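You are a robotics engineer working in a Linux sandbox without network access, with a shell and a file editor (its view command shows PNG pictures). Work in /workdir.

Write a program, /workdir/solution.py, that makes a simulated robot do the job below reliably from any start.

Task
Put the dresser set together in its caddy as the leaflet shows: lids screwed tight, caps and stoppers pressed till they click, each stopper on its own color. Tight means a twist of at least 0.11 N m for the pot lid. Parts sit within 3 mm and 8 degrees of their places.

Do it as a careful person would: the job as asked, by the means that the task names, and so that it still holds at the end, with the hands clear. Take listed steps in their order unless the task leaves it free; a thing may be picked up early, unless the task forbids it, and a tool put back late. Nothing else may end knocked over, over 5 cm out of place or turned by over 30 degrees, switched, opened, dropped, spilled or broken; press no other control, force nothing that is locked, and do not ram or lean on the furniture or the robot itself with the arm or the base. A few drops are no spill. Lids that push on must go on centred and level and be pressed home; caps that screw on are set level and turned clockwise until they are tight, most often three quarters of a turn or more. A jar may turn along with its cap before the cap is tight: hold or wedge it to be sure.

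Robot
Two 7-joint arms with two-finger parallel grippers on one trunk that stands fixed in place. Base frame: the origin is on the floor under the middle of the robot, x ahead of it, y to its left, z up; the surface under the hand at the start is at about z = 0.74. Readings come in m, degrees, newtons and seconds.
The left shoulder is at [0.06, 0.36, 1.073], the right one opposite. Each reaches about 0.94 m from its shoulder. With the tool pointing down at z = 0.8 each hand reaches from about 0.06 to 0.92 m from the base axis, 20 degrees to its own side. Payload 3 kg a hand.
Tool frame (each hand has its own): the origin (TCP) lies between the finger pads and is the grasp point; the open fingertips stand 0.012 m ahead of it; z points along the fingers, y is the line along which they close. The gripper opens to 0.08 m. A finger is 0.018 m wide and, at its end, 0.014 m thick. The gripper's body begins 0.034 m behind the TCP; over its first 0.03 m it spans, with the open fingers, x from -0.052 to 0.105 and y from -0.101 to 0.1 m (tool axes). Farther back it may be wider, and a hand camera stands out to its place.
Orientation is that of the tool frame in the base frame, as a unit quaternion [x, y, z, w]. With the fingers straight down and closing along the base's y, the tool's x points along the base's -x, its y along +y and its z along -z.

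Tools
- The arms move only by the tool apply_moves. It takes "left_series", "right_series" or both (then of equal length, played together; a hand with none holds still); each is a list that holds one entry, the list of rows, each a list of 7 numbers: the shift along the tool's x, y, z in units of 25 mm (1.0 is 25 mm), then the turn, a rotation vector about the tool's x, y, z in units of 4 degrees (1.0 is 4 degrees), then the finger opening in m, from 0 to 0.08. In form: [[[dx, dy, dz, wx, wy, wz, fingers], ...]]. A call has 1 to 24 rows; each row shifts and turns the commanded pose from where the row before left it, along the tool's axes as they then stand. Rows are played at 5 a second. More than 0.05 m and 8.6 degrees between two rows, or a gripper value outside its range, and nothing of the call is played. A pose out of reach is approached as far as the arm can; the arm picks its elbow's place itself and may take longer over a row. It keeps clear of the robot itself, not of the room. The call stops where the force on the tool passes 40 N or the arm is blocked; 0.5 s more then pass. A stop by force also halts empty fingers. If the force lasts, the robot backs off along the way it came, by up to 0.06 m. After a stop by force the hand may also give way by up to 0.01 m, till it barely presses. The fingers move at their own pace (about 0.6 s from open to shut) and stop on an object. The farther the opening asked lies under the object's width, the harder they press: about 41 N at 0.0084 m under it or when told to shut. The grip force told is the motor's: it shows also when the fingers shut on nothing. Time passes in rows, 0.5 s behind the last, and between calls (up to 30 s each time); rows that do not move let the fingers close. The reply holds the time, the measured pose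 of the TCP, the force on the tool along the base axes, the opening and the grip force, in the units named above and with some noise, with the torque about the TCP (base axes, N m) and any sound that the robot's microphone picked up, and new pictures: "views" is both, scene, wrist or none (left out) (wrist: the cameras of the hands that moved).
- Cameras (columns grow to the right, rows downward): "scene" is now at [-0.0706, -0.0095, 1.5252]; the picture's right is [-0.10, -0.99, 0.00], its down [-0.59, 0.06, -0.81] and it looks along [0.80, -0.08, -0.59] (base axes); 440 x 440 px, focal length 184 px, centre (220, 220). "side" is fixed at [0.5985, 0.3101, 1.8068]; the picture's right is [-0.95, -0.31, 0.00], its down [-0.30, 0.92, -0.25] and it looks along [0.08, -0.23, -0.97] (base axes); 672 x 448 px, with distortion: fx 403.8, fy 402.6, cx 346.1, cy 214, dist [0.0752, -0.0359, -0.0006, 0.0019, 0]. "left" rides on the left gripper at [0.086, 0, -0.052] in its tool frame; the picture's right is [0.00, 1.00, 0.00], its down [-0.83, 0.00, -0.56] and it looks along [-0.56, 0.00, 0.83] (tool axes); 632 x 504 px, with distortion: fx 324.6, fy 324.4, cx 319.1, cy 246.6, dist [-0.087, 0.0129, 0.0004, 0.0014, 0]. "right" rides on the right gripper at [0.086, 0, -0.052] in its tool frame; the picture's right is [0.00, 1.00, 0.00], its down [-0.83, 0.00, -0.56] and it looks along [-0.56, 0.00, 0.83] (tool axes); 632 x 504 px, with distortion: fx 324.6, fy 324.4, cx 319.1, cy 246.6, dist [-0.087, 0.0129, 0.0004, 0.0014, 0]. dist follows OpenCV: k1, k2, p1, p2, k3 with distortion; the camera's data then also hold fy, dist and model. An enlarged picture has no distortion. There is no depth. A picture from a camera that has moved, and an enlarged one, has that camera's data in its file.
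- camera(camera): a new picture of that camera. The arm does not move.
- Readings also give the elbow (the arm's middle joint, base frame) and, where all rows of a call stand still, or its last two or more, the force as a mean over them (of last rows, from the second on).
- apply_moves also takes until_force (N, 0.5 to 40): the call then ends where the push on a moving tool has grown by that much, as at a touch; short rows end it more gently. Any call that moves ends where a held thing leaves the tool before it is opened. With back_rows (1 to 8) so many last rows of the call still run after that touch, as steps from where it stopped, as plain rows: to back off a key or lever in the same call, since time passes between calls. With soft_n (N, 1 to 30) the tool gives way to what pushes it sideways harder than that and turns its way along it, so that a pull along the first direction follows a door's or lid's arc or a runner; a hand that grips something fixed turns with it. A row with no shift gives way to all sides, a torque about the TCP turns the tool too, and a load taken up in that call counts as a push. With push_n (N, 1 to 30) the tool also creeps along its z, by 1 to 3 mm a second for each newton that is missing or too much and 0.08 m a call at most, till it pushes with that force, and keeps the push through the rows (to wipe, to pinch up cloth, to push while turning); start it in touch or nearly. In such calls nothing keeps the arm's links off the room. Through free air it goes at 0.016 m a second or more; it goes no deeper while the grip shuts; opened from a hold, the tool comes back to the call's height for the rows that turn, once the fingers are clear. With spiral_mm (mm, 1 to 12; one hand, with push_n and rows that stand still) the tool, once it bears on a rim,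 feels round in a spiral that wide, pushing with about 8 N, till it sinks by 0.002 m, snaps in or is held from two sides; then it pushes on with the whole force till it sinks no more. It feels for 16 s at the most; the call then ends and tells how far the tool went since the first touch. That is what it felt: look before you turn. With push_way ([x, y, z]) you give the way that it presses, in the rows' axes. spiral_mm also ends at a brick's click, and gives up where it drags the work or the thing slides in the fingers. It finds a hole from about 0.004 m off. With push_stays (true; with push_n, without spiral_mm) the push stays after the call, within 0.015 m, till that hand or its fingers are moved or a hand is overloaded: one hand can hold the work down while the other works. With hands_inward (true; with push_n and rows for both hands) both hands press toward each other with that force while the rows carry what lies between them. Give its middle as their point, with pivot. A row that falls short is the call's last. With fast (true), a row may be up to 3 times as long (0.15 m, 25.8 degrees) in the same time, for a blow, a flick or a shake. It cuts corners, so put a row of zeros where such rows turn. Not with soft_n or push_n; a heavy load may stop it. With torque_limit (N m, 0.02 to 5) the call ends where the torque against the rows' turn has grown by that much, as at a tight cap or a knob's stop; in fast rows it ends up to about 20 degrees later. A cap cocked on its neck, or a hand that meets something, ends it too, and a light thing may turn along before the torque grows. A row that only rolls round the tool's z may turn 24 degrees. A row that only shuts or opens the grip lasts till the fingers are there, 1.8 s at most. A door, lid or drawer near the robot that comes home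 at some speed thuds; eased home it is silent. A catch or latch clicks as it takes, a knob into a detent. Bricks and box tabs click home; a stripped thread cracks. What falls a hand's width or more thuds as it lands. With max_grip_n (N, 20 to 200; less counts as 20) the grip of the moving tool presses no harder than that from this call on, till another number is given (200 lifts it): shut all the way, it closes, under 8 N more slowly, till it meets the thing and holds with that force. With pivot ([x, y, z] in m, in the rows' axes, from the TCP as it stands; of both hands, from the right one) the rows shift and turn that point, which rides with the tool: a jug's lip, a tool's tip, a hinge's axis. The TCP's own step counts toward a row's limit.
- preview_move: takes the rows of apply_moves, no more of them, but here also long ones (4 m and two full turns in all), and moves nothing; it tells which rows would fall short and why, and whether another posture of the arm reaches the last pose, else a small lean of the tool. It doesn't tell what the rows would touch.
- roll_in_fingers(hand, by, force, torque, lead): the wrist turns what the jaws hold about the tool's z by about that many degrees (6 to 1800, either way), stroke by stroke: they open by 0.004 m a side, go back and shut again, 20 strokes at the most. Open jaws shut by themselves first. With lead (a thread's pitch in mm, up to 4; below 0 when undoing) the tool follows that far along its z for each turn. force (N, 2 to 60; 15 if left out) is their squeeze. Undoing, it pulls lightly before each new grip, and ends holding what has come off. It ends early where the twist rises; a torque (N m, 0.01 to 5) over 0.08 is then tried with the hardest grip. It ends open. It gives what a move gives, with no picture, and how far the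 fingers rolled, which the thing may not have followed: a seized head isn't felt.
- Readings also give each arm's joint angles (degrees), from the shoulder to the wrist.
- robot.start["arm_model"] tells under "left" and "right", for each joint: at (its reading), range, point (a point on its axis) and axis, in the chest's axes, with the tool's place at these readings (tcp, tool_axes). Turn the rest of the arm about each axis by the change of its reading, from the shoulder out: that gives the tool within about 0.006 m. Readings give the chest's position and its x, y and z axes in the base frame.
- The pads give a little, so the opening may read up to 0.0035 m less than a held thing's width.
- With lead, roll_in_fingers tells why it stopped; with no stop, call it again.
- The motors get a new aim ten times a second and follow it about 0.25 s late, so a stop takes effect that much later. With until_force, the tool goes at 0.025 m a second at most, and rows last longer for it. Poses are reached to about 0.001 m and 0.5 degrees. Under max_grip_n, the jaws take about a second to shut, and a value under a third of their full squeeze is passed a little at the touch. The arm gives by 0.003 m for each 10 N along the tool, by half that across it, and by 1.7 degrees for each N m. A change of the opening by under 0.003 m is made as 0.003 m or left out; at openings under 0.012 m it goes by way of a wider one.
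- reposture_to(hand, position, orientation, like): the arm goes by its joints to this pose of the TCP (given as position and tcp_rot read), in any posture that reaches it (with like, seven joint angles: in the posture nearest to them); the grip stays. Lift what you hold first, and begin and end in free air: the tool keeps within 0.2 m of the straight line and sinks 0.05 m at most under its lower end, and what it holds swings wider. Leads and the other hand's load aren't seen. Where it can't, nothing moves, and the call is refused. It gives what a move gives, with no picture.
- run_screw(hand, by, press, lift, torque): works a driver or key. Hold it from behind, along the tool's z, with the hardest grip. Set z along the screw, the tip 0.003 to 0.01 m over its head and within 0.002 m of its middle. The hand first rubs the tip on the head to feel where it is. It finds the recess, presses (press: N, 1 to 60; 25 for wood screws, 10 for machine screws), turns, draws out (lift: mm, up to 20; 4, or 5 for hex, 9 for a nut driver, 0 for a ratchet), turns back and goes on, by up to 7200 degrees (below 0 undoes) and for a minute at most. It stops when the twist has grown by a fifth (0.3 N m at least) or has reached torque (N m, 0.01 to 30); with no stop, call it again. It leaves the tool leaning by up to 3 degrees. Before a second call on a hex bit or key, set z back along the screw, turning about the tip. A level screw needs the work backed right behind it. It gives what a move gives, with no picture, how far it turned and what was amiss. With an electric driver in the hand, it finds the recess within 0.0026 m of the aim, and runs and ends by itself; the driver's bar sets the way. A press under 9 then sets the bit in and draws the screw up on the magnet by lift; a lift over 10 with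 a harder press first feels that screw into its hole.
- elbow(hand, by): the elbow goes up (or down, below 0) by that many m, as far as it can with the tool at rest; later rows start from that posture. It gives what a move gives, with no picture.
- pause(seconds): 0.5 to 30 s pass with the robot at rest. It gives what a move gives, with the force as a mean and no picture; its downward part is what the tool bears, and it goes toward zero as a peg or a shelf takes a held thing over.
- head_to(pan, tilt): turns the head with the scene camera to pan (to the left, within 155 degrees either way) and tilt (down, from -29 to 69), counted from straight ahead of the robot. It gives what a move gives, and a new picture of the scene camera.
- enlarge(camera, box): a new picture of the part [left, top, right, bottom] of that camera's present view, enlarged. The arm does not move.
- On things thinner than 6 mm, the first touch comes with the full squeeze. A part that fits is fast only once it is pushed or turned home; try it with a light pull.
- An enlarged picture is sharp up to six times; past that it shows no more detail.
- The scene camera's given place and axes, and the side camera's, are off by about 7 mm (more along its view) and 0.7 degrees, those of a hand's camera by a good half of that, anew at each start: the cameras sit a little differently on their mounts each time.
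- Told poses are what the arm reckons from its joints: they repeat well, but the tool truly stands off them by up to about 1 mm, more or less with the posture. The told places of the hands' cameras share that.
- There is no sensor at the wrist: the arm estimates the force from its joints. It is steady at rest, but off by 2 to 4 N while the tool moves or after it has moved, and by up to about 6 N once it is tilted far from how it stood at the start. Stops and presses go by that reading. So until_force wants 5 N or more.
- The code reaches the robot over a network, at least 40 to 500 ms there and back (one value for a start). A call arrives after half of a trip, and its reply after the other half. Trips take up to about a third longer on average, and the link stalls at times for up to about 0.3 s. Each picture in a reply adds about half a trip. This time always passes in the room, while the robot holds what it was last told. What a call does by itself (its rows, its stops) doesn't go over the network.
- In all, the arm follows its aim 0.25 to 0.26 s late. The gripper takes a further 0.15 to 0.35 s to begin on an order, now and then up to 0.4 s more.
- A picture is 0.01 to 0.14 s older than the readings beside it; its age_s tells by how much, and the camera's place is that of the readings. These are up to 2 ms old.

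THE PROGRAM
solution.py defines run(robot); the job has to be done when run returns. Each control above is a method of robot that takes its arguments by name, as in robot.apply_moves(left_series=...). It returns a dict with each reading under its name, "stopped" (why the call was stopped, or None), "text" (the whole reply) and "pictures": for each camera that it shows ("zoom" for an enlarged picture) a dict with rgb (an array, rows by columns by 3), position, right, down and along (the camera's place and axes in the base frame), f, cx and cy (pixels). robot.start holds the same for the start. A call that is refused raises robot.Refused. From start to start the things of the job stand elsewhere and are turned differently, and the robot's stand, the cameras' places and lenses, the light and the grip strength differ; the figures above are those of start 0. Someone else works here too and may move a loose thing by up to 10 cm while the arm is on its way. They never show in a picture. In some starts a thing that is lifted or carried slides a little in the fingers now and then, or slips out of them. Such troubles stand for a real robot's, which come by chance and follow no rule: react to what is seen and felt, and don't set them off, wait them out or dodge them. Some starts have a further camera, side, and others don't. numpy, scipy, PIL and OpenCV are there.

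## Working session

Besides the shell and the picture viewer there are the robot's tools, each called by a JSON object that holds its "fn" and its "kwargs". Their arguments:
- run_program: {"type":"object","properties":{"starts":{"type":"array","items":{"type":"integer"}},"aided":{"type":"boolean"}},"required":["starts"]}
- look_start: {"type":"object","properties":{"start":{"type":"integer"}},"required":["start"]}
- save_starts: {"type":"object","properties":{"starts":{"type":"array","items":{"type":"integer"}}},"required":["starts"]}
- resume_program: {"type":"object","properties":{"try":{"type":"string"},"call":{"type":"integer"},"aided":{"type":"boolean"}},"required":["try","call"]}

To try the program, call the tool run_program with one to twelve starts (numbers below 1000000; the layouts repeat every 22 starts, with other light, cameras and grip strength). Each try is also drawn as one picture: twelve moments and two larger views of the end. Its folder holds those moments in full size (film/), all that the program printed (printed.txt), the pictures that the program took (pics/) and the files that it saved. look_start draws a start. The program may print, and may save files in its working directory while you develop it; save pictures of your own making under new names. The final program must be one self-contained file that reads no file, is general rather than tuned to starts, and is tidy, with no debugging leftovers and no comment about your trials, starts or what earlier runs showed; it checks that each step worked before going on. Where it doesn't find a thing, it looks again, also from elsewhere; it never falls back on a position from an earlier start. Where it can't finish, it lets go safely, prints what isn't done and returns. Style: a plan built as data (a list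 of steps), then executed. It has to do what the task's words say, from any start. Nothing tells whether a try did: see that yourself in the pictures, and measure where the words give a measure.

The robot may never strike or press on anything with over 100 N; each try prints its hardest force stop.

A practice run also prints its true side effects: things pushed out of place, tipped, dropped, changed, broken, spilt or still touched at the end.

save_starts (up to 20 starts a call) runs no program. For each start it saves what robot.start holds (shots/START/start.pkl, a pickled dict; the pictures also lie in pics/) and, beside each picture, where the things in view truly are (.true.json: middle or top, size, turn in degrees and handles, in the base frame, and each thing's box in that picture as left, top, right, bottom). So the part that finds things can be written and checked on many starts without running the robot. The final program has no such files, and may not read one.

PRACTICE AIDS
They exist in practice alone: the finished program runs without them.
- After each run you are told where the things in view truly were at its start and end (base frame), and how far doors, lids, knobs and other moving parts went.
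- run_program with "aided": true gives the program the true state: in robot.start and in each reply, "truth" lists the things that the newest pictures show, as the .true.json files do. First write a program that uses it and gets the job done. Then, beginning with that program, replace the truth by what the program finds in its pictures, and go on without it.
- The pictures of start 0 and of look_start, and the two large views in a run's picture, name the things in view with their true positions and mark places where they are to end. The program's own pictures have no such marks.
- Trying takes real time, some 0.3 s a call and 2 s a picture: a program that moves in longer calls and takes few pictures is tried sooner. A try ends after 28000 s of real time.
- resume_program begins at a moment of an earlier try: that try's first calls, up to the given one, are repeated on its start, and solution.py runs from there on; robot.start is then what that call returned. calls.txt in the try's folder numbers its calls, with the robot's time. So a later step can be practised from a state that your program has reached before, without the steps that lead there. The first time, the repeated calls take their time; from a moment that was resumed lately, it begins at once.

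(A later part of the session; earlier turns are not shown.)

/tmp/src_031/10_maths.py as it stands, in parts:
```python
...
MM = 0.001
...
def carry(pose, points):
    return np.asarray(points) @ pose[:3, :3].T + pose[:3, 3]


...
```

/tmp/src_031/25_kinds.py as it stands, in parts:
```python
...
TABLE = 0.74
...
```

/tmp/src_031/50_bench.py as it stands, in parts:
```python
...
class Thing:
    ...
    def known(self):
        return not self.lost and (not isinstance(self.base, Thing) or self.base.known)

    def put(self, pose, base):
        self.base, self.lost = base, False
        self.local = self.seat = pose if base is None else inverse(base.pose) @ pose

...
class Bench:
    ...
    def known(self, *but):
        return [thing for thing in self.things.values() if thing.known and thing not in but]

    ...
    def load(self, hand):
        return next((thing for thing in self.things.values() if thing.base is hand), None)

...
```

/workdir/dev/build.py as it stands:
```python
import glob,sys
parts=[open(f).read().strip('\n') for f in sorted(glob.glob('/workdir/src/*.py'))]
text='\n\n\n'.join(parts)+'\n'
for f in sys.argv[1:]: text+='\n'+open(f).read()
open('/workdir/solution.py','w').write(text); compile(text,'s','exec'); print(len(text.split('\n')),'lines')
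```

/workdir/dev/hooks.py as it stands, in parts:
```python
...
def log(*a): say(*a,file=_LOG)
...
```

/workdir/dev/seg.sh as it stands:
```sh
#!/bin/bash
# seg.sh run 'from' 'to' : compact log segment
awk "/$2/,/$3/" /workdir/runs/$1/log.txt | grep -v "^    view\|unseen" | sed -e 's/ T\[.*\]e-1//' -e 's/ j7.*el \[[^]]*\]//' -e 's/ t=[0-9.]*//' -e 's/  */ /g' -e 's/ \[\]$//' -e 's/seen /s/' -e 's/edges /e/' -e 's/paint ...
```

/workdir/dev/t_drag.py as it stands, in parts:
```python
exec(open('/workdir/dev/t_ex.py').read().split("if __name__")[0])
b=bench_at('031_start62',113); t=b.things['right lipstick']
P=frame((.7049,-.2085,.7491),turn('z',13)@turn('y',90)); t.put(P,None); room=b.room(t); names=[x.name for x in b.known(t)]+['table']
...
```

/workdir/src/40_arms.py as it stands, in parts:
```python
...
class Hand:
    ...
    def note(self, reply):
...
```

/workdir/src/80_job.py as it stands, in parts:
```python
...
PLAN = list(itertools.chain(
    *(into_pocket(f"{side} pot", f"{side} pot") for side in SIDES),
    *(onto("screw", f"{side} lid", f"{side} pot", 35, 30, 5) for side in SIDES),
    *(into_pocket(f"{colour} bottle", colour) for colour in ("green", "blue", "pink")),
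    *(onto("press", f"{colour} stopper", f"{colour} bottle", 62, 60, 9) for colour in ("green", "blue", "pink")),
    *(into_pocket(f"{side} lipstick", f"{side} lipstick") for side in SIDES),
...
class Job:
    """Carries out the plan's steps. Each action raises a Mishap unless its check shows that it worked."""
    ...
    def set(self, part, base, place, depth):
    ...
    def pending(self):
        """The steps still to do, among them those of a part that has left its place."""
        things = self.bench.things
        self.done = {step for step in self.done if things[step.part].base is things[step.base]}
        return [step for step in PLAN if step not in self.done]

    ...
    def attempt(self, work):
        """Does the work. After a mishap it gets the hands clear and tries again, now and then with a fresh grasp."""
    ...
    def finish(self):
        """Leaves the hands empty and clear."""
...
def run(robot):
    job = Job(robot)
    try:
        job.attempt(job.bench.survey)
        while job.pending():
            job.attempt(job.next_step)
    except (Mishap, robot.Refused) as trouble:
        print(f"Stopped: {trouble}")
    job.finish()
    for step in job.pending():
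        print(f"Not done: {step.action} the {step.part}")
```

```bash
cd /workdir; cat src/35_fitting.py; ls shots; sed -n 1,40p dev/x_screw.py
```

```text
# ------------------------------------------------------------------ fitting


@dataclass(frozen=True)
class Fit:
    """A fitted pose, with the shares of its outline that are in view and that lie on edges, the share
    of its body that has the right colour, and the number of outline points in view."""
    pose: np.ndarray
    seen: float = 0.0
    edges: float = 0.0
    paint: float = 0.0
    points: int = 0

    @property
    def merit(self):
        return self.edges + 0.5 * self.paint if self.seen > 0.12 else 0.0

    @property
    def evidence(self):
        """Among fits to the same pictures, this is greatest for the one that explains the most."""
        return self.points * (self.edges + 0.25 * self.paint - 0.55) if self.points else -np.inf

    @property
    def good(self):
        return self.merit > 0 and self.edges > 0.62 - 0.2 * self.paint

    @property
    def sure(self):
        return self.good and self.merit > 0.85 and self.seen > 0.3


def slack(shifts, turns, axes=np.eye(3)):
    """Columns: the usual error of a pose along (mm) and about (degrees) each of the axes."""
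    return np.kron(np.eye(2), axes) * np.r_[np.multiply(shifts, MM), np.radians(turns)]


def robust_step(rows, offsets, weights, taken, width):
    """Gauss-Newton step for unknowns of unit spread, of which `taken` is used up; far edges count little."""
    step = np.zeros(rows.shape[1])
    for scale in (2 * width, width, width):
        trust = weights / (1 + ((offsets - rows @ step) / scale) ** 2) ** 2
        step = np.linalg.solve(rows.T * trust @ rows + np.eye(len(step)), rows.T @ (trust * offsets) - taken)
    return step


def paint_at(view, kind, pose, others, shifts=np.zeros((1, 3))):
    points = carry(pose, kind.shape.heart)
    points = points[view.unscreened(points, others)]
    if len(points) < 5:
        return np.zeros(len(shifts))
    return view.sample(view.paint(kind.paint), view.pixels(points + shifts[:, None])).mean(1)


def search(views, kind, poses, shifts, others):
    """Each of these poses moved by the shift that suits the pictures best; the best suited first."""
    def suits(view, pose):
        outline = Outline(view, kind.shape, pose, others, samples=25)
        if len(outline) < 8:
            return np.zeros(len(shifts))
        xx, xy, yy = np.moveaxis(view.sample(view.slopes, view.pixels(outline.points + shifts[:, None])), -1, 0)
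        nx, ny = outline.across.T
        across = np.sqrt(np.abs(xx * nx * nx + 2 * xy * nx * ny + yy * ny * ny))
        along = np.sqrt(np.abs(xx + yy - across * across))
        return ((across - along) / (across + along + 3)).mean(1) + 0.5 * paint_at(view, kind, pose, others, shifts)

    scores = np.array([sum(suits(view, pose) for view in views) for pose in poses])
    return [shifted(poses[k], shifts[scores[k].argmax()]) for k in np.argsort(-scores.max(1))]


def refine(views, kind, guess, freedom, others=(), reach=5.0):
    """Fits the outline to the pictures' edges, from a guess that is within `reach` pixels."""
    pose, pivot, taken = guess, carry(guess, kind.shape.middle), np.zeros(freedom.shape[1])
    for pixels in np.geomspace(reach, 1.8, 4):
        outlines = [Outline(view, kind.shape, pose, others) for view in views]
        shown = [outline for outline in outlines if len(outline) >= 12]
        if not shown:
            return Fit(guess)
        offsets, weights = np.hstack([outline.matches(pixels) for outline in shown])
        rows = np.vstack([outline.motion(pivot) for outline in shown]) @ freedom
        step = robust_step(rows, offsets, weights, taken, 0.45 * pixels)
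        taken += step
        pose = nudged(guess, freedom @ taken, pivot)
    tolerance = 0.8 + 0.15 * MM * views[0].scale(pivot)
    edges = np.mean((np.abs(offsets - rows @ step) < tolerance) & (weights > 0.1))
    paint = np.mean([paint_at(outline.view, kind, pose, others)[0] for outline in shown])
    return Fit(pose, len(rows) / sum(outline.total for outline in outlines), edges, paint, len(rows))


def best_fit(fits):
    return max(fits, key=lambda fit: fit.merit)


def strongest(fits):
    return sorted(fits, key=lambda fit: -fit.evidence)


def spun(pose, degrees, pivot=None):
    """The pose turned about the upright through pivot."""
    return nudged(pose, np.r_[0, 0, 0, 0, 0, math.radians(degrees)], pose[:3, 3] if pivot is None else pivot)


def fit_resting(view, kind, guess, others, shift, yaw, lift=0.0):
    """Fits a thing that rests on a level face, within `shift` m and `yaw` degrees of the guess;
    `lift` is how uncertain (mm) that face's height is."""
    pivot = carry(guess, kind.shape.middle)
    step = max(2.0 / view.scale(pivot), shift / 10)
    if kind.period == 0 and abs(guess[2, 2]) > 0.999:
        yaw = 0
    ticks = np.linspace(-shift, shift, 1 + 2 * math.ceil(shift / step))
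    yaws = np.linspace(-yaw, yaw, 1 + 2 * math.ceil(yaw / math.degrees(3 * step / kind.shape.size)))
    levels = np.array([-1.5, 0, 1.5] if lift > 3 else [0]) * lift * MM
    found = search([view], kind, [spun(guess, a, pivot) for a in yaws], grid(ticks, ticks, levels), others)[0]
    freedom, reach = slack((5, 5, lift), (0, 0, 8 if yaw else 0)), max(4.0, 1.5 * step * view.scale(pivot))
    return best_fit(refine([view], kind, pose, freedom, others, reach) for pose in (found, guess))


def fit_held(view, kind, grip, last):
    """Fits a thing between the fingers, where it was gripped and last seen at these poses in the tool's frame.
    One picture tells its depth poorly, so it is taken to sit as it was gripped, or else to have slid along
    its own axis, unless another seat suits the picture far better."""
    guess, axes = view.tool @ grip, view.tool[:3, :3]
    firm = slack((0.2, 0.3, 3), (0.3, 0.3, 0.3), np.c_[np.cross(axes[:, 1], guess[:3, 2]), axes[:, 1], guess[:3, 2]])
    fit = refine([view], kind, guess, firm, reach=6.0)
    if fit.edges < 0.7:
        slides = np.arange(-24, 12, 0.5)[:, None] * MM * guess[:3, 2]
        fit = best_fit([fit, refine([view], kind, search([view], kind, [guess], slides, ())[0], firm)])
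    if fit.edges < 0.8:
        swings = [nudged(guess, np.r_[0, 0, 0, axes[:, 1] * math.radians(a)], view.tool[:3, 3])
                  for a in range(-24, 25, 4)]
        slides = grid(np.arange(-14, 15), [0], np.arange(-16, 25)) * MM @ axes.T
        loose = best_fit(refine([view], kind, pose, slack((3, 0.3, 3), (0.3, 3, 0.3), axes))
                         for pose in (fit.pose, view.tool @ last, search([view], kind, swings, slides, ())[0]))
        if not fit.good or loose.edges > fit.edges + 0.15:
            return loose
    return fit


def spots(view, kind, others, count=4):
    """The poses on the table whose colour best suggests the thing, standing upright."""
    middle, radius = view.on_plane([view.centre], TABLE)[0], 0.4
    body, centre = kind.shape.solids[0].skin(kind.shape.size / 12), kind.shape.core
    cell = np.ptp(body, axis=0)[:2].max() / 18
    ticks = np.arange(-radius - 14 * cell, radius + 14 * cell, cell)
    points = grid(middle[0] + ticks, middle[1] + ticks, [TABLE + centre[2]]).reshape(len(ticks), len(ticks), 3)
    pixels = view.pixels(points)
    shown = view.shows(pixels).astype(np.float32)
    plan = view.sample(view.paint(kind.paint), pixels) * shown
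    gap = 1 + round(0.3 * np.ptp(body[:, 2]) / cell)
    yaws = np.arange(0, 180, 7.5) if np.ptp(np.ptp(body, axis=0)[:2]) > 2 * cell else [0.0]
    scores = []
    for yaw in yaws:
        inside = np.zeros((2 * (16 + gap) + 1,) * 2, np.uint8)
        corners = ((body - centre) @ turn("z", yaw).T)[:, 1::-1] / cell + 16 + gap
        cv2.fillConvexPoly(inside, cv2.convexHull(np.round(corners).astype(np.int32)), 1)
        ring = cv2.dilate(inside, None, iterations=gap + 2) - cv2.dilate(inside, None, iterations=gap)
        inner, outer = (cv2.filter2D(plan, -1, k / k.sum())
                        / np.maximum(cv2.filter2D(shown, -1, k / k.sum()), 0.7) for k in (inside, ring))
        scores.append(inner - outer)
    score = np.max(scores, 0) * (np.linalg.norm(points[..., :2] - middle[:2], axis=-1) < radius)
    peaks = np.argwhere((score == cv2.dilate(score, np.ones((9, 9)))) & (score > 0.18))
    peaks = peaks[view.unscreened(points[tuple(peaks.T)], others)]
    peaks = sorted(map(tuple, peaks), key=lambda at: -score[at])[:count]
    return [upright(*points[at][:2], TABLE, yaws[np.argmax(scores, 0)[at]]) for at in peaks]


def find(view, kind, others=(), lift=0.0):
    """Good fits of the thing standing upright on the table; the best first."""
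    sweep, turns = (8, range(0, kind.period, 180)) if kind.large else (45, range(0, kind.period or 90, 90))
    fits = [best_fit(fit_resting(view, kind, spun(guess, a), others, 14 * MM, sweep, lift) for a in turns)
            for guess in spots(view, kind, others)]
    return sorted((fit for fit in fits if fit.edges > 0.6 and fit.seen > 0.45 and fit.paint > 0.25),
                  key=lambda fit: -fit.merit)


def blobs(views, kind, middle, radius, edge, others):
    """Points over the table, within radius of middle, at which all the views that see them show
    the thing's colour; the likeliest first."""
    ticks = np.arange(-radius, radius, 5 * MM)
    points = grid(middle[0] + ticks, middle[1] + ticks, TABLE + np.arange(8, 90, 5) * MM)
    body = kind.shape.solids[0]
    thickness, votes = (body.high - body.low).min(), []
    for view in views:
        paint = cv2.GaussianBlur(view.paint(kind.paint), (0, 0), 0.25 * thickness * view.scale(middle))
        votes.append(view.sample(paint, view.pixels(points.reshape(len(ticks), -1, 3))).ravel())
    likely = (np.sort(votes, 0)[-2] > 0.1) & (points[:, 0] > edge)
    points, votes = points[likely], np.array(votes)[:, likely]
    if not len(points):
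        return []
    voting = np.array([view.unscreened(points, others) for view in views])
    count = voting.sum(0)
    score = np.exp((np.log(votes + 0.02) * voting).sum(0) / np.maximum(count, 1)) * np.minimum(count - 1, 1.5)
    found = []
    while score.max() > 0.15 and len(found) < 4:
        near = np.linalg.norm(points - points[score.argmax()], axis=1)
        core = (near < 0.6 * kind.shape.size) & (score > 0.8 * score.max())
        found.append(points[core].mean(0))
        score[near < 0.7 * kind.shape.size] = 0
    return found


def level_attitudes(kind):
    """The ways, but for a turn about the upright, in which a thing can rest on a level face:
    standing, upside down, and lying on its sides."""
    sides = [turn("y", 90) @ turn("z", roll) for roll in range(0, kind.period or 90, 90)]
    return [np.eye(3), turn("y", 180), *sides]


def flipped(shape):
    return frame(2 * shape.core, turn("x", 180))


def cap_way_up(views, pose, others):
    """The pose of a cap, turned over if it stands the other way up. Its two ends have the same outline,
    but its mouth is far darker than its wall."""
    if abs(pose[2, 2]) < 0.9:
        return pose
    upright_pose = pose if pose[2, 2] > 0 else pose @ flipped(CAP.shape)
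    wall = np.vstack([circle(CAP.shape.high[0], z * MM, 2 * MM)[0] for z in (8, 19, 30)])
    top, shades = circle(4 * MM, CAP.shape.height, MM)[0], ([], [])
    for view in views:
        eye = carry(inverse(upright_pose), view.pose[:3, 3])
        for shade, points in zip(shades, (wall[dot(unit(wall * [1, 1, 0]), unit(eye - wall)) > 0.15], top)):
            points = carry(upright_pose, points)
            shade += list(view.sample(view.hues, view.pixels(points[view.unscreened(points, others)]))[:, 0])
    if not all(shades):
        return pose
    return upright_pose @ flipped(CAP.shape) if np.median(shades[0]) - np.median(shades[1]) > 1 else upright_pose


def fit_anyhow(views, kind, point, others):
    """Fits a thing whose coloured part is at about this point, whichever way it lies."""
    core, free = kind.shape.core, slack((5, 5, 5), (12, 12, 12))
    level = [turn("z", yaw) @ attitude for attitude in level_attitudes(kind)
             for yaw in range(0, 360 if abs(attitude[2, 2]) < 0.5 else kind.period or 1, 10)]
    leaning = [turn("z", yaw) @ turn("y", lean) @ turn("z", roll) for lean in (18, 36, 54, 72, 108, 126, 144, 162)
               for yaw in 360 * spaced(math.sin(math.radians(lean)), 0.05) for roll in range(0, kind.period or 1, 30)]
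    ticks, fit = np.linspace(-9, 9, 7) * MM, Fit(frame(point - core))
    for rotations, heights in ((level, np.linspace(-16, 16, 9) * MM), (leaning, ticks)):
        poses = [frame(point - each @ core, each) for each in rotations]
        poses = search(views, kind, poses, grid(ticks, ticks, heights), others)
        rough = strongest(refine(views, kind, pose, free, others, 7.0) for pose in poses[:12])[:3]
        guesses = [each.pose for each in rough] + [each.pose @ flipped(kind.shape) for each in rough]
        fit = strongest([fit] + [refine(views, kind, pose, free, others, 4.0) for pose in guesses])[0]
        if fit.edges > 0.75:
            break
    return fit


def tidied(kind, pose):
    """A freely fitted pose, put right where it is nearly level or nearly on the table.
    A round thing is also rolled so that its y axis is level."""
    pivot = carry(pose, kind.shape.middle)
    rotation = pose[:3, :3]
    if not kind.period:
        rotation = turn("z", math.degrees(math.atan2(pose[1, 2], pose[0, 2]))) @ turn("y", lean_of(pose))
    steepest = np.abs(rotation[2]).argmax()
    leveller = Rotation.align_vectors([UP * np.sign(rotation[2, steepest])], [rotation[:, steepest]])[0]
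    if leveller.magnitude() < math.radians(8):
        rotation = leveller.as_matrix() @ rotation
    pose = frame(pivot - rotation @ kind.shape.middle, rotation)
    above = lowest(kind.shape, pose) - TABLE
    return raised(pose, -above) if above < 2.5 * MM else pose


def find_near_edge(views):
    """The x of the table's edge on the robot's side, all along which the colour changes; 0 if none is seen."""
    xs = np.arange(0.25, 0.7, 0.002)
    points, changes, shown = grid(xs, np.linspace(-0.4, 0.4, 60), [TABLE]), 0, 0
    for view in views:
        ahead, behind = (view.sample(view.hues, view.pixels(points + (dx, 0, 0))) for dx in (4 * MM, -4 * MM))
        free = view.unscreened(points)
        changes += (free * np.minimum(np.linalg.norm(ahead - behind, axis=1) / 0.2, 1)).reshape(len(xs), -1).sum(1)
        shown += free.reshape(len(xs), -1).sum(1)
    share = changes / np.maximum(shown, 30)
    return xs[share.argmax()] if share.max() > 0.6 else 0.0


def find_leaflet(views, caddy):
    """The leaflet's front sheet somewhere behind the caddy: white within its borders and not round them."""
    inside = np.vstack([grid((-195, 195), [0], range(15, 300, 40)), grid(range(-195, 200, 30), [0], (10, 30))]) * MM
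    around = np.vstack([grid((-230, 230), [0], range(15, 300, 40)), grid(range(-195, 200, 30), [0], (-12, -30))]) * MM
    shifts = caddy[:3, 3] + grid(np.arange(0.06, 0.36, 0.008), np.arange(-0.3, 0.3, 0.012), [0])
    whites = [cv2.GaussianBlur(view.paint("white"), (0, 0), 2.5) for view in views]
    best, top = None, 0.15
    for yaw in range(-130, -49, 3):
        rotation, score = turn("z", yaw) @ LEAFLET_LEAN, 0
        for (view, white), (points, sign) in itertools.product(zip(views, whites), ((inside, 1), (around, -1))):
            pixels = view.pixels(points @ rotation.T + shifts[:, None])
            score += sign * (view.sample(white, pixels) * view.shows(pixels)).mean(1) / len(views)
        if score.max() > top:
            best, top = frame(shifts[score.argmax()], rotation), score.max()
    return best
0
1
10
11
12
13
14
15
16
17
18
19
2
20
21
22
23
24
25
26
27
28
29
3
30
31
32
33
34
35
36
37
38
39
4
5
6
7
8
9
SIDE='left'
def run(robot):
    def show(tag,r):
        txt=[l for l in r['text'].split('\n') if l.startswith(('fingers','strokes','stopped'))]
        t=robot.camera(camera=SIDE)['truth']
        print(tag,[(x['name'][-5:],x.get('turn',x.get('yaw')),x['centre'][2]) for x in t if x['name'] in('dresser caddy','pot lid','cream pot') and (x['name']=='dresser caddy' or x['centre'][1]>0)],'T',r[SIDE+'_ft_torque'][2],'F',r[SIDE+'_ft_force'],'j7',r[SIDE+'_joint angles'][6],[a[:40] for a in txt])
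    show('start',robot.start)
    for by,tq in ((440,.08),(720,.08),(25,.2),(15,.2)):
        show(by,robot.roll_in_fingers(hand=SIDE,by=by,force=30,torque=tq,lead=3))
    show('grip',robot.apply_moves(**{SIDE+'_series':[[[0]*7]*5]}))
    for k in range(6):
        show('slow',robot.apply_moves(**{SIDE+'_series':[[[0,0,0,0,0,.1,0]]*5+[[0]*7]*3]}))
```

{"fn": "save_starts", "kwargs": {"starts": [62]}}

```text
shots/62: start.pkl, pics/000_scene.true.json, pics/000_right.true.json, pics/000_left.true.json, pics/000_side.true.json
```

```bash
cd /workdir; cat > dev/resume.py <<'EOF'
# ======================= resume from a saved view (development only) =======================
_RUN,_VIEW,_SHOT,_BIAS,_EDGE='031_start62',113,62,{'right':-0.7,'left':0.08},0.532
class _Rb:
    def __init__(s,r,start): s._r=r; s.start=start
    def __getattr__(s,k): return getattr(s._r,k)
def _run(robot):
    import glob
    rb=_Rb(robot,_pk.load(open(f'/workdir/shots/{_SHOT}/start.pkl','rb'))); job=Job(rb); b=job.bench
    def ld(n): return _pk.load(open(f'/workdir/runs/{_RUN}/v{n:03d}.pkl','rb'))
    for h in b.hands:
        d=next(ld(n) for n in range(_VIEW,0,-1) if ld(n)['side']==h.side)
        h.mount,h.grey,h.bias=d['mount'],d['grey'],np.array([0,0,_BIAS[h.side]*MM]); h.note(robot.start); h.fingers=min(h.opening,.08)
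    def restore(st):
        for k,(p,base,lost) in st.items(): b.things[k].put(p,None)
        for k,(p,base,lost) in st.items():
            if base in b.things: b.things[k].put(p,b.things[base])
        for k,(p,base,lost) in st.items(): b.things[k].lost=lost
    restore(ld(16)['state'])
    points=np.vstack([carry(t.pose,t.shape.skin) for t in b.known()]); feet=points[points[:,2]<TABLE+.03,:2]; b.corners=feet.min(0),feet.max(0); b.edge=_EDGE
    restore(ld(_VIEW)['state']); job.done=set(PLAN); log('PENDING',[(s.action,s.part) for s in job.pending()])
    try:
        while job.pending(): job.attempt(job.next_step)
    except (Mishap,robot.Refused) as e: print('Stopped',e)
    job.finish()
    for s in job.pending(): print('Not done',s.action,s.part)
EOF
python dev/build.py dev/hooks.py dev/resume.py
```

```text
2091 lines
```

{"fn": "resume_program", "kwargs": {"try": "031_start62", "call": 281, "aided": true}}

```text
start 62: the program ran to its end; ended at 1242 s after 122 calls; force stops 0; side effects: none; picture: runs/035_start62/film.png
truly, at the start (base frame, m): dresser caddy middle [0.756, -0.042, 0.764], turned -80.0 degrees; scent bottle middle [0.869, 0.217, 0.775], turned -79.0 degrees; scent bottle middle [0.883, 0.331, 0.775], turned -86.0 degrees; scent bottle middle [0.754, 0.185, 0.775], turned -117.0 degrees; cream pot middle [0.677, 0.177, 0.76], turned -105.0 degrees; open lipstick middle [0.733, -0.253, 0.773], turned -80.0 degrees; cream pot middle [0.709, 0.282, 0.76], turned -109.0 degrees; open lipstick middle [0.741, -0.296, 0.773], turned -80.0 degrees; bottle stopper middle [0.694, -0.377, 0.765], turned -80.0 degrees; bottle stopper middle [0.677, -0.278, 0.765], turned -80.0 degrees; bottle stopper middle [0.685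, -0.328, 0.765], turned -80.0 degrees; pot lid middle [0.865, -0.24, 0.748], turned -102.0 degrees; lipstick cap middle [0.748, -0.339, 0.763], turned -80.0 degrees; pot lid middle [0.828, -0.358, 0.748], turned -109.0 degrees; lipstick cap middle [0.756, -0.383, 0.763], turned -80.0 degrees; stopper board middle [0.715, -0.323, 0.748], turned -80.0 degrees
truly, at the end (base frame, m): dresser caddy middle [0.756, -0.042, 0.764], turned -80.0 degrees; scent bottle middle [0.774, 0.047, 0.783], turned -80.0 degrees; scent bottle middle [0.788, -0.036, 0.783], turned -105.0 degrees; scent bottle middle [0.804, -0.12, 0.783], turned -80.0 degrees; cream pot middle [0.704, 0.042, 0.768], turned -78.0 degrees; open lipstick middle [0.717, -0.027, 0.777], turned -111.0 degrees; cream pot middle [0.736, -0.139, 0.768], turned -79.0 degrees; open lipstick middle [0.725, -0.07, 0.777], turned -126.0 degrees; bottle stopper middle [0.774, 0.047, 0.828], turned -156.0 degrees; bottle stopper middle [0.788, -0.036, 0.828], turned 9.0 degrees; bottle stopper middle [0.804, -0.12, 0.828], turned -63.0 degrees; pot lid middle [0.704, 0.042, 0.787], turned 119.0 degrees; lipstick cap middle [0.717, -0.027, 0.795], turned -35.0 degrees; pot lid middle [0.736, -0.139, 0.787], turned 97.0 degrees; lipstick cap middle [0.725, -0.07, 0.795], turned -49.0 degrees; stopper board middle [0.715, -0.323, 0.748], turned -80.0 degrees
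```

```bash
cd /workdir; W=190 dev/seg.sh 035_start62 'PENDING' '===== set left cap' | head -120
```

```text
PENDING [('set', 'right lipstick'), ('set', 'left cap'), ('press', 'left cap'), ('set', 'right cap'), ('press', 'right cap')]
 EXAMINE right lipstick v1 at (733.7,-193.6,813.6|-73.7,0.1) -> (704.2,-207.4,749.1|-2.6,90.0) s1.00 e0.61 p0.75 6.5s
===== set right lipstick [4]
 ROUTE right lipstick none 1.1s
 ROUTE drag right lipstick right cost 18.3 at (718.0,-204.5,769.5|105.0,180.0) goal (616.1,-225.8,749.1|-2.6,90.0)
 [5] right (717.6,-204.5,874.8|104.8,179.9) F[ 0.3 0.3 -0.1] g10.1/0.1
 follow right lipstick d=[ 0.23 -0.69 0. ] -> (704.4,-208.1,749.1|-2.4,90.0) s1.00 e0.93 p0.68
 [6] right (718.9,-204.5,779.2|105.3,179.9) F[-2.6 -0.5 1.1] g0.0/24.0
 [7] right (719.0,-204.4,779.4|105.3,179.9) F[-2.4 -0.5 1. ] g0.0/23.6
 follow right lipstick d=[ 0.19 -0.59 0. ] -> (704.6,-208.7,749.1|-2.5,90.0) s0.38 e0.85 p0.55
 [8] right (719.1,-205.9,770.5|105.3,179.9) F[-2.3 -0.8 0.1] g0.0/23.9 ['stopped in row 7 (right hand): UF']
 [9] right (631.3,-224.1,770.3|105.2,179.8) F[-0.6 0.2 4.7] g0.0/23.9
 [10] right (630.5,-224.9,822.2|105.2,180.0) F[-0.1 -1. 0. ] g0.0/23.0
 MISHAP [10] v5 the right lipstick can't be brought to its place
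 [11] right (630.7,-224.2,877.3|105.2,180.0) F[-1.4 -0.8 -0.6] g0.0/23.7
 [12] right (584.0,-168.6,994.5|119.9,179.7) F[-1.1 -1.8 0. ] g80.0/0.2
 [13] right (609.3,-216.6,1004.4|-59.8,161.8) F[-1. -0.5 0.5] g80.0/0.1
 [14] right (625.4,-220.2,1002.6|-150.4,162.1) F[-0.9 -1.1 -0.2] g80.0/0.0
 EXAMINE right lipstick v6 at (616.1,-225.8,749.1|-2.6,90.0) -> (631.9,-223.2,749.1|13.4,90.0) s1.00 e0.70 p0.91 6.1s
===== set right lipstick [14]
 ROUTE right lipstick none 0.9s
 [15] right (633.9,-222.5,874.9|167.1,179.7) F[-0.5 -1.6 -0.6] g35.1/0.1
 follow right lipstick d=[-0.3 0.63 0. ] -> (631.6,-222.5,749.1|13.6,90.0) s1.00 e0.83 p0.90
 [16] right (633.3,-221.6,778.5|167.5,179.8) F[-0.1 -0.2 0.3] g35.1/0.0
 [17] right (633.3,-221.5,779.0|167.5,179.8) F[-0.1 -0.3 0.3] g35.1/0.1
 follow right lipstick d=[-0.05 -0.15 0. ] -> (631.5,-222.7,749.1|13.6,90.0) s0.89 e0.99 p0.80
 [18] right (633.8,-222.4,758.4|167.5,179.7) F[-0.3 -1.3 0.7] g35.1/0.0
 [19] right (633.7,-222.3,758.1|167.5,179.8) F[-0.4 -1.3 0.5] g18.1/18.9
 [20] right (633.1,-222.4,778.0|167.5,179.8) F[-1.4 -0.8 -0.8] g18.1/18.7
 [21] right (821.1,-288.8,788.5|167.5,179.8) F[-1.6 -1.7 -1.1] g18.1/18.6
 [22] right (821.0,-288.6,758.1|167.5,179.8) F[ 0.4 -0.3 -0.1] g18.1/18.9 ['stopped in row 13 (right hand): UF']
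 [23] right (821.0,-288.6,758.2|167.5,179.8) F[ 0.4 -0.2 -0.1] g26.0/0.0
 [24] right (820.7,-289.3,811.5|167.5,179.8) F[-1.2 0.4 -0.9] g26.0/0.0
 [25] right (820.9,-288.9,812.4|167.5,179.8) F[-0.7 -0.3 0.2] g0.0/8.5
 MISHAP [25] v10 the right lipstick can't be brought to its place
 [26] right (821.4,-288.9,866.5|167.5,179.8) F[-1.6 0.2 0. ] g0.0/8.5
 [27] right (750.4,-298.8,996.2|-179.8,179.7) F[ 1. 0.3 -0.1] g79.6/0.2
 [28] right (805.3,-301.3,1002.1|-0.2,162.2) F[-1.1 -0.4 -0.1] g79.6/0.2
 [29] right (813.3,-307.5,1002.5|174.0,166.2) F[-0.9 -1.9 0. ] g79.6/0.1
 [30] right (816.7,-311.4,1003.9|89.8,161.8) F[-0.6 0.3 -0.6] g79.6/0.1
 EXAMINE right lipstick v11 at (816.3,-300.2,749.1|12.1,90.0) -> (823.4,-289.9,749.1|169.2,90.0) s1.00 e0.65 p0.60 5.6s
===== set right lipstick [30]
 ROUTE right lipstick right cost 53.7 h 15 w 18.9 pick (838.4,-292.0,758.1|-7.9,180.0) place (835.9,-233.0,758.1|-120.0,180.0) goal (843.4,-219.9,749.1|-120.0,90.0) last False 2.4s
 [31] right (832.1,-297.3,986.9|-79.0,175.3) F[-0.9 0. 0.4] g26.7/0.0
 [32] right (837.8,-292.2,874.0|-7.7,179.9) F[ 0.8 0.6 -0.1] g26.7/0.1
 follow right lipstick d=[0.02 0.46 0. ] -> (823.5,-289.5,749.1|168.9,90.0) s1.00 e0.78 p0.47
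 [33] right (837.8,-291.6,780.3|-8.3,179.8) F[-0.5 0.5 0.8] g26.7/0.0
 [34] right (837.9,-291.8,779.6|-8.3,179.8) F[ 0.4 -0.5 0.1] g26.7/0.1
 follow right lipstick d=[-0.34 -0.16 0. ] -> (823.1,-289.6,749.1|169.0,90.0) s1.00 e0.98 p0.58
 [35] right (837.3,-291.5,758.3|-8.3,179.8) F[-1.8 -0.7 0.7] g26.7/0.0
 [36] right (837.4,-291.7,758.5|-8.3,179.8) F[-1.8 -0.7 0.7] g17.6/19.1
 [37] right (838.1,-292.0,778.9|-8.3,179.8) F[ 0.4 -1.1 0. ] g17.6/18.5
 [38] right (835.7,-231.8,787.6|-119.9,179.7) F[-1.1 -0.2 -0.2] g17.6/19.4
 held d=[-0.08 0.3 -0.23] rot=[-0. 0.04 0.11] -> (842.7,-219.1,778.4|143.9,90.0) s0.76 e0.96 p0.47 
 [39] right (836.7,-233.1,769.0|-119.8,179.7) F[-1.5 -0.5 -0.7] g17.6/19.0
 [40] right (836.6,-233.1,768.9|-119.8,179.7) F[-1.5 -0.5 -0.8] g17.6/19.0
 held d=[-0.03 0.3 -0.25] rot=[-0. 0.01 0.14] -> (843.5,-220.4,759.8|139.5,90.0) s0.76 e0.97 p0.47 
 [41] right (837.4,-232.9,758.7|-120.3,179.7) F[-1.1 -1.3 1.8] g17.6/18.5 ['stopped in row 8 (right hand): UF']
 LOWERED right lipstick d=[ 0.99 -0.35 0.46] F=[-1.1 -1.3 1.8] touch
 [42] right (836.7,-233.1,758.5|-120.3,179.7) F[-1.6 -0.8 -0.1] g25.6/0.0
 [43] right (836.3,-233.1,813.6|-120.3,179.7) F[-0.2 -0.1 0.1] g25.6/0.1
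 [44] right (836.3,-233.1,813.3|-120.3,179.7) F[-0.1 -0.2 0. ] g0.0/12.3
 ROUTE right lipstick right cost 32.7 h 25 w 18.9 pick (830.9,-241.6,758.1|60.0,128.0) place (828.7,-254.4,765.1|-90.0,142.0) goal (828.7,-245.4,740.0|90.0,0.0) last False 1.8s
 [45] right (830.8,-241.6,874.8|81.9,132.1) F[-1.4 -1.1 -0.3] g27.1/0.1
 [46] right (830.4,-241.5,874.8|60.4,128.1) F[-1.1 -2.9 -2.1] g27.1/0.1
 follow right lipstick d=[ 0.63 -0.88 0. ] -> (844.1,-220.8,749.1|-120.6,90.0) s1.00 e0.69 p0.77
 [47] right (831.2,-241.9,778.5|59.2,127.9) F[-1.5 -1.8 -1.2] g27.1/0.1
 [48] right (831.2,-241.8,778.7|59.2,127.9) F[-2.2 -2.3 -1. ] g27.1/0.1
 follow right lipstick d=[ 0.38 -0.01 0. ] -> (844.4,-220.8,749.1|-120.4,90.0) s0.96 e0.75 p0.69
 [49] right (831.8,-243.0,758.6|59.5,128.2) F[-1.9 -1.9 -1.5] g27.1/0.1
 [50] right (832.0,-242.8,758.6|59.6,128.1) F[-1.2 -2.5 -0.5] g18.1/18.8
 [51] right (831.9,-242.8,777.6|59.5,128.2) F[-1.9 -2.3 -1.5] g18.1/19.2
 [52] right (829.6,-252.7,855.6|-137.8,140.2) F[-0.5 -2.5 -0.9] g18.1/19.4
 [53] right (828.9,-254.2,795.7|-90.3,141.9) F[-1.2 -2.9 -1.4] g18.1/19.4
 held d=[-0.13 0.3 -0.36] rot=[-0.04 -0.16 0.03] -> (828.6,-244.8,770.8|89.9,0.2) s0.63 e0.89 p0.81 
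 [54] right (828.8,-255.6,774.9|-89.4,142.0) F[ 0.4 -1.3 -1.2] g18.1/19.9
 [55] right (828.9,-255.6,775.1|-89.4,142.0) F[ 0.5 -1.3 -1.2] g18.1/19.4
 held d=[-0.04 0.23 -0.38] rot=[ 0.13 -0.16 -0.1 ] -> (828.9,-246.3,750.1|90.3,0.6) s0.63 e0.92 p0.79 
 [56] right (828.6,-255.1,765.2|-90.2,142.1) F[-0.8 -2.8 -0.9] g18.1/19.5 ['stopped in row 7 (right hand): UF']
 LOWERED right lipstick d=[-0.28 -0.4 0.21] F=[-0.8 -2.8 -0.9] touch
 [57] right (828.6,-255.0,765.2|-90.2,142.1) F[-0.8 -2.8 -0.8] g26.0/0.1
 [58] right (828.4,-255.2,820.4|-90.2,142.1) F[-1.5 -2.7 -0.8] g26.0/0.0
 [59] right (828.5,-255.1,820.7|-90.2,142.1) F[-1.5 -3.1 -0.4] g0.0/7.1
 [60] right (795.3,-301.5,994.3|-120.2,180.0) F[-1.2 -0.5 0.7] g80.0/0.0
 [61] right (829.7,-256.9,1002.6|90.1,161.9) F[-1.2 -1.1 -0.6] g80.0/0.2
 [62] right (821.0,-249.5,1003.8|-84.3,166.7) F[-1.2 -1.5 -0.5] g80.0/0.0
 [63] right (816.8,-246.3,1004.1|-0.2,162.2) F[-1.8 -2. -0.1] g80.0/0.1
 EXAMINE right lipstick v22 at (828.7,-245.4,740.0|90.0,0.0) -> (828.7,-245.5,740.0|0.0,0.0) s1.00 e0.82 p0.11 1.0s
 ROUTE right lipstick right cost 7.3 h 29 w 18.9 pick (828.7,-245.5,769.0|-60.0,180.0) place (724.2,-69.4,777.0|159.8,180.0) goal (724.2,-69.4,748.0|-140.2,0.0) last True 0.6s
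 [64] right (828.6,-245.3,874.4|-60.0,179.8) F[-1.9 -0.2 -1.6] g27.1/0.2
 follow right lipstick d=[-0.02 -0.24 0. ] -> (828.7,-245.7,740.0|0.0,0.0) s1.00 e0.94 p0.26
 [65] right (828.6,-246.0,819.7|-60.0,179.9) F[-0.9 -1.2 -0.1] g27.1/0.1
 [66] right (828.8,-246.0,819.9|-60.0,179.9) F[-1.4 -0.1 -0.4] g27.1/0.0
 follow right lipstick d=[-0.35 0.03 0. ] -> (828.3,-245.7,740.0|0.0,0.0) s1.00 e0.97 p0.46
 [67] right (828.5,-246.0,769.6|-60.0,179.9) F[-1.4 -2.4 -0.4] g27.1/0.2
 [68] right (828.5,-246.0,769.6|-60.0,179.9) F[-1.5 -2.5 -0.4] g18.1/18.4
 [69] right (828.4,-246.1,789.3|-60.0,179.9) F[-0.5 -0.7 0.3] g18.1/18.5
 [70] right (723.7,-69.3,817.7|160.2,179.6) F[-1.4 -2.6 -0.2] g18.1/19.1
 held d=[ 0.03 0.28 -0.26] rot=[ 0.15 -0.18 -0. ] -> (724.0,-69.4,788.4|-139.8,0.4) s0.66 e0.92 p0.38 
 follow caddy d=[ 0.23 -0.25 -0.31] -> (756.1,-41.8,739.7|-80.1,0.0) s0.35 e0.82 p0.93
 [71] right (724.2,-69.7,797.2|159.7,179.7) F[-0.6 -0.3 0.9] g18.1/18.6
 [72] right (724.3,-69.8,797.1|159.7,179.7) F[-0.6 -0.5 0.7] g18.1/18.1
 held d=[-0.02 0.29 -0.26] rot=[ 0.09 -0.28 0. ] -> (724.8,-69.5,767.8|-140.3,0.2) s0.66 e0.92 p0.10 
 follow caddy d=[ 0.15 0.4 -0.06] -> (756.3,-41.4,739.7|-80.2,0.0) s0.28 e0.93 p0.87
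 [73] right (724.5,-69.5,777.7|159.7,179.7) F[-1.2 1.6 -0.9] g18.1/18.6 ['stopped in row 12 (right hand): UF']
 LOWERED right lipstick d=[ 0.4 -0.02 0.69] F=[-1.2 1.6 -0.9] touch
 [74] right (724.5,-69.5,777.7|159.7,179.7) F[-0.9 1.6 -1.1] g26.0/0.0
 [75] right (723.5,-69.8,831.3|159.7,179.7) F[-1.2 -1. 0. ] g26.0/0.0
 [76] right (723.5,-69.7,831.9|159.7,179.7) F[-0.3 -2. 0.4] g26.0/0.0
 follow caddy d=[-0.29 0.15 0.03] -> (756.0,-41.3,739.7|-80.1,0.0) s0.40 e0.79 p0.90
 HEIGHT right lipstick (22.1,-35.9,8.8|-60.0,0.0) s0.75 e0.86 p0.24
===== set left cap [76]
```

View /workdir/runs/035_start62/film.png

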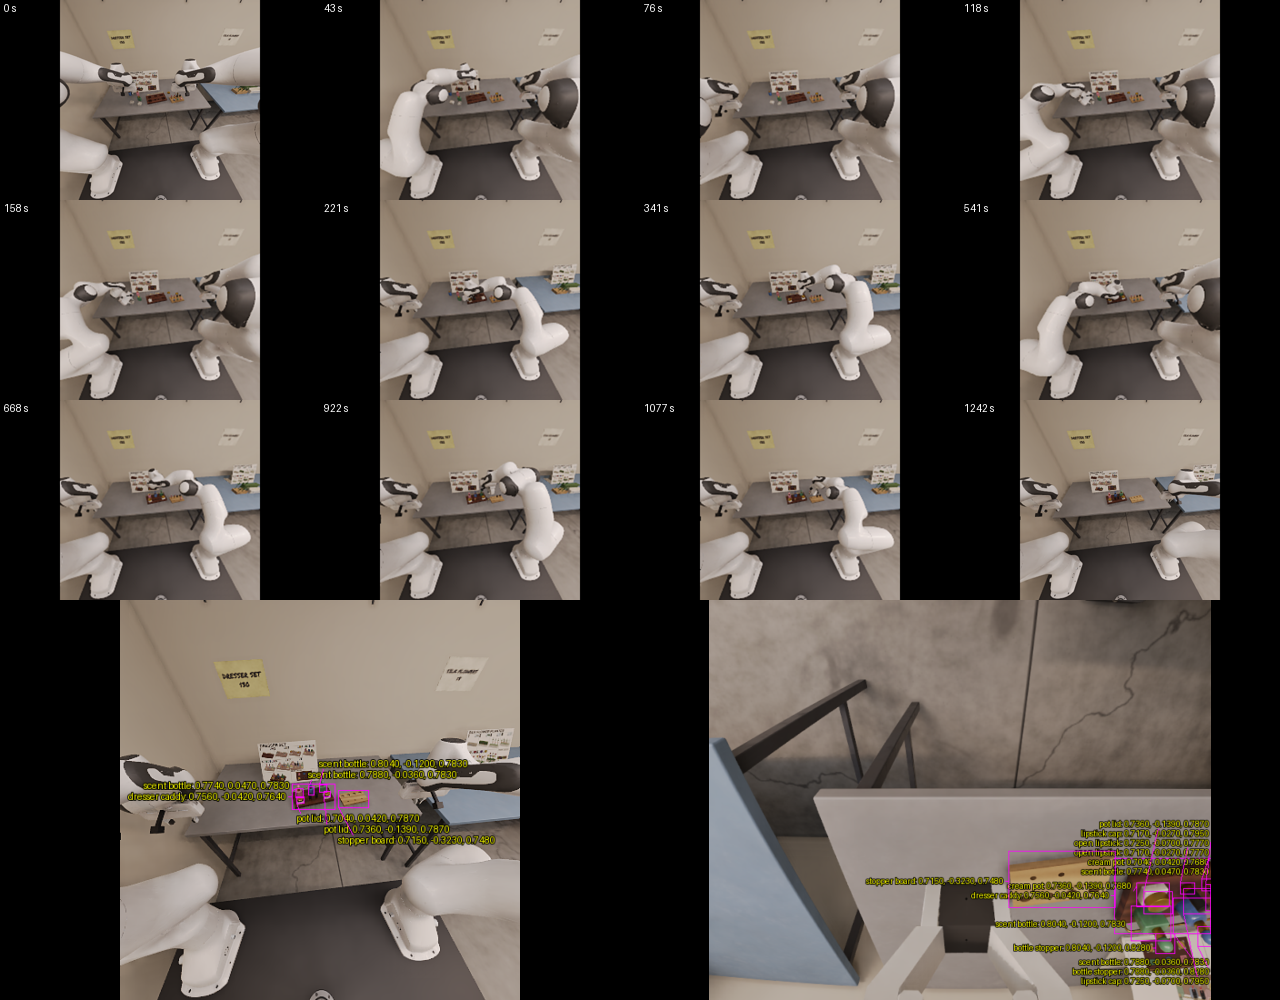

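```bash
cd /workdir; cat dev/screws.py; for r in 028 029 031; do python dev/screws.py $r | cut -c1-230; done | head -90
```

```text
import glob,re,sys
for f in sorted(glob.glob('/workdir/runs/*/log.txt')):
    if int(f.split('/')[-2][:3])<int(sys.argv[1]): continue
    t=open(f).read(); out=[]
    for seg in re.split(r'\n(?======)',t):
        if not seg.startswith('===== screw'): continue
        y=[float(a) for a in re.findall(r'(?:follow caddy d=.*?|EXAMINE caddy.*?)-> \([^|]*\|([-\d.]+),',seg)]
        r=re.findall(r"fingers rolled: ([\d.]+)', 'strokes: \d+'(?:, 'stopped: (\w+ \w+))?",seg)
        out.append(f"{'/'.join(a.split('.')[0]+('' if b=='the twist' else '!') for a,b in r)} d{y[-1]-y[1]:+.1f}" if len(y)>2 else '?')
    if out: print(f.split('/')[-2],' | '.join(out))
028_start22 525/9/2 d-8.7 | 3/2/1 d-5.2 | 514/10/2 d-0.1
028_start23 483/9/2 d-0.1 | 515/14/2 d+0.1
028_start24 515/2/2 d+0.0 | 505/2/2 d-0.1
028_start25 493/9/2 d+0.0 | 501/9/1 d+0.1
028_start26 503/14/1 d-0.6 | 524/9/1 d+0.1
028_start27 483/9/2 d+0.1 | 500/10/2 d-0.1
028_start28 496/10/2 d-0.1 | 483/9/1 d+0.0
028_start29 485/9/2 d+0.0 | 517/10/2 d-5.8
028_start30 520/9/2 d+0.0 | 525/9/2 d-0.3
028_start31 493/10/2 d-0.2 | 484/9/2 d-0.1
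028_start32 503/14/2 d-0.2 | 497/10/2 d+0.0
029_start33 493/9/2 d+0.0 | 504/14/1 d-0.6
029_start34 518/10/2 d+0.0 | 495/10/2 d+0.0
029_start35 483/10/2 d-0.1 | 514/14/1 d+0.0
029_start36 483/15/2 d-1.4 | 497/10/2 d-0.1
029_start37 503/9/1 d-1.9 | 504/9/2 d-7.3
029_start38 493/10/6 d+0.0 | 485/10/2 d-0.5
029_start39 518/15/2 d-0.1 | 515/10/2 d+0.0
029_start40 499/10/6 d+0.0 | 504/9/2 d+0.0
029_start41 497/14/2 d-6.8 | 494/9/2 d-0.3
029_start42 503/9/2 d+0.2 | 491/14/2 d+0.0
029_start43 493/10/6 d-0.6 | 503/14/2 d-0.8
031_start48 503/10/2 d-0.2 | 500/10/2 d-0.1
031_start52 503/9/2 d-0.3 | 516/9/2 d-3.8
031_start53 493/10/2 d+0.0 | 509/9/1 d-1.4
031_start56 483/9/2 d-13.4 | 515/9/1 d-7.9
031_start59 507/10/2 d-0.8 | 505/10/1 d-0.1
031_start60 493/14/1 d-3.2 | 514/7/2 d-0.9
031_start62 499/9/2 d+0.0 | 505/9/2 d+0.0
031_start65 494/10/2 d-11.6 | 510/9/2 d-0.1
033_start62 515/10/6 d+0.0 | 498/10/2 d-4.6
029_start33 493/9/2 d+0.0 | 504/14/1 d-0.6
029_start34 518/10/2 d+0.0 | 495/10/2 d+0.0
029_start35 483/10/2 d-0.1 | 514/14/1 d+0.0
029_start36 483/15/2 d-1.4 | 497/10/2 d-0.1
029_start37 503/9/1 d-1.9 | 504/9/2 d-7.3
029_start38 493/10/6 d+0.0 | 485/10/2 d-0.5
029_start39 518/15/2 d-0.1 | 515/10/2 d+0.0
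029_start40 499/10/6 d+0.0 | 504/9/2 d+0.0
029_start41 497/14/2 d-6.8 | 494/9/2 d-0.3
029_start42 503/9/2 d+0.2 | 491/14/2 d+0.0
029_start43 493/10/6 d-0.6 | 503/14/2 d-0.8
031_start48 503/10/2 d-0.2 | 500/10/2 d-0.1
031_start52 503/9/2 d-0.3 | 516/9/2 d-3.8
031_start53 493/10/2 d+0.0 | 509/9/1 d-1.4
031_start56 483/9/2 d-13.4 | 515/9/1 d-7.9
031_start59 507/10/2 d-0.8 | 505/10/1 d-0.1
031_start60 493/14/1 d-3.2 | 514/7/2 d-0.9
031_start62 499/9/2 d+0.0 | 505/9/2 d+0.0
031_start65 494/10/2 d-11.6 | 510/9/2 d-0.1
033_start62 515/10/6 d+0.0 | 498/10/2 d-4.6
031_start48 503/10/2 d-0.2 | 500/10/2 d-0.1
031_start52 503/9/2 d-0.3 | 516/9/2 d-3.8
031_start53 493/10/2 d+0.0 | 509/9/1 d-1.4
031_start56 483/9/2 d-13.4 | 515/9/1 d-7.9
031_start59 507/10/2 d-0.8 | 505/10/1 d-0.1
031_start60 493/14/1 d-3.2 | 514/7/2 d-0.9
031_start62 499/9/2 d+0.0 | 505/9/2 d+0.0
031_start65 494/10/2 d-11.6 | 510/9/2 d-0.1
033_start62 515/10/6 d+0.0 | 498/10/2 d-4.6
```

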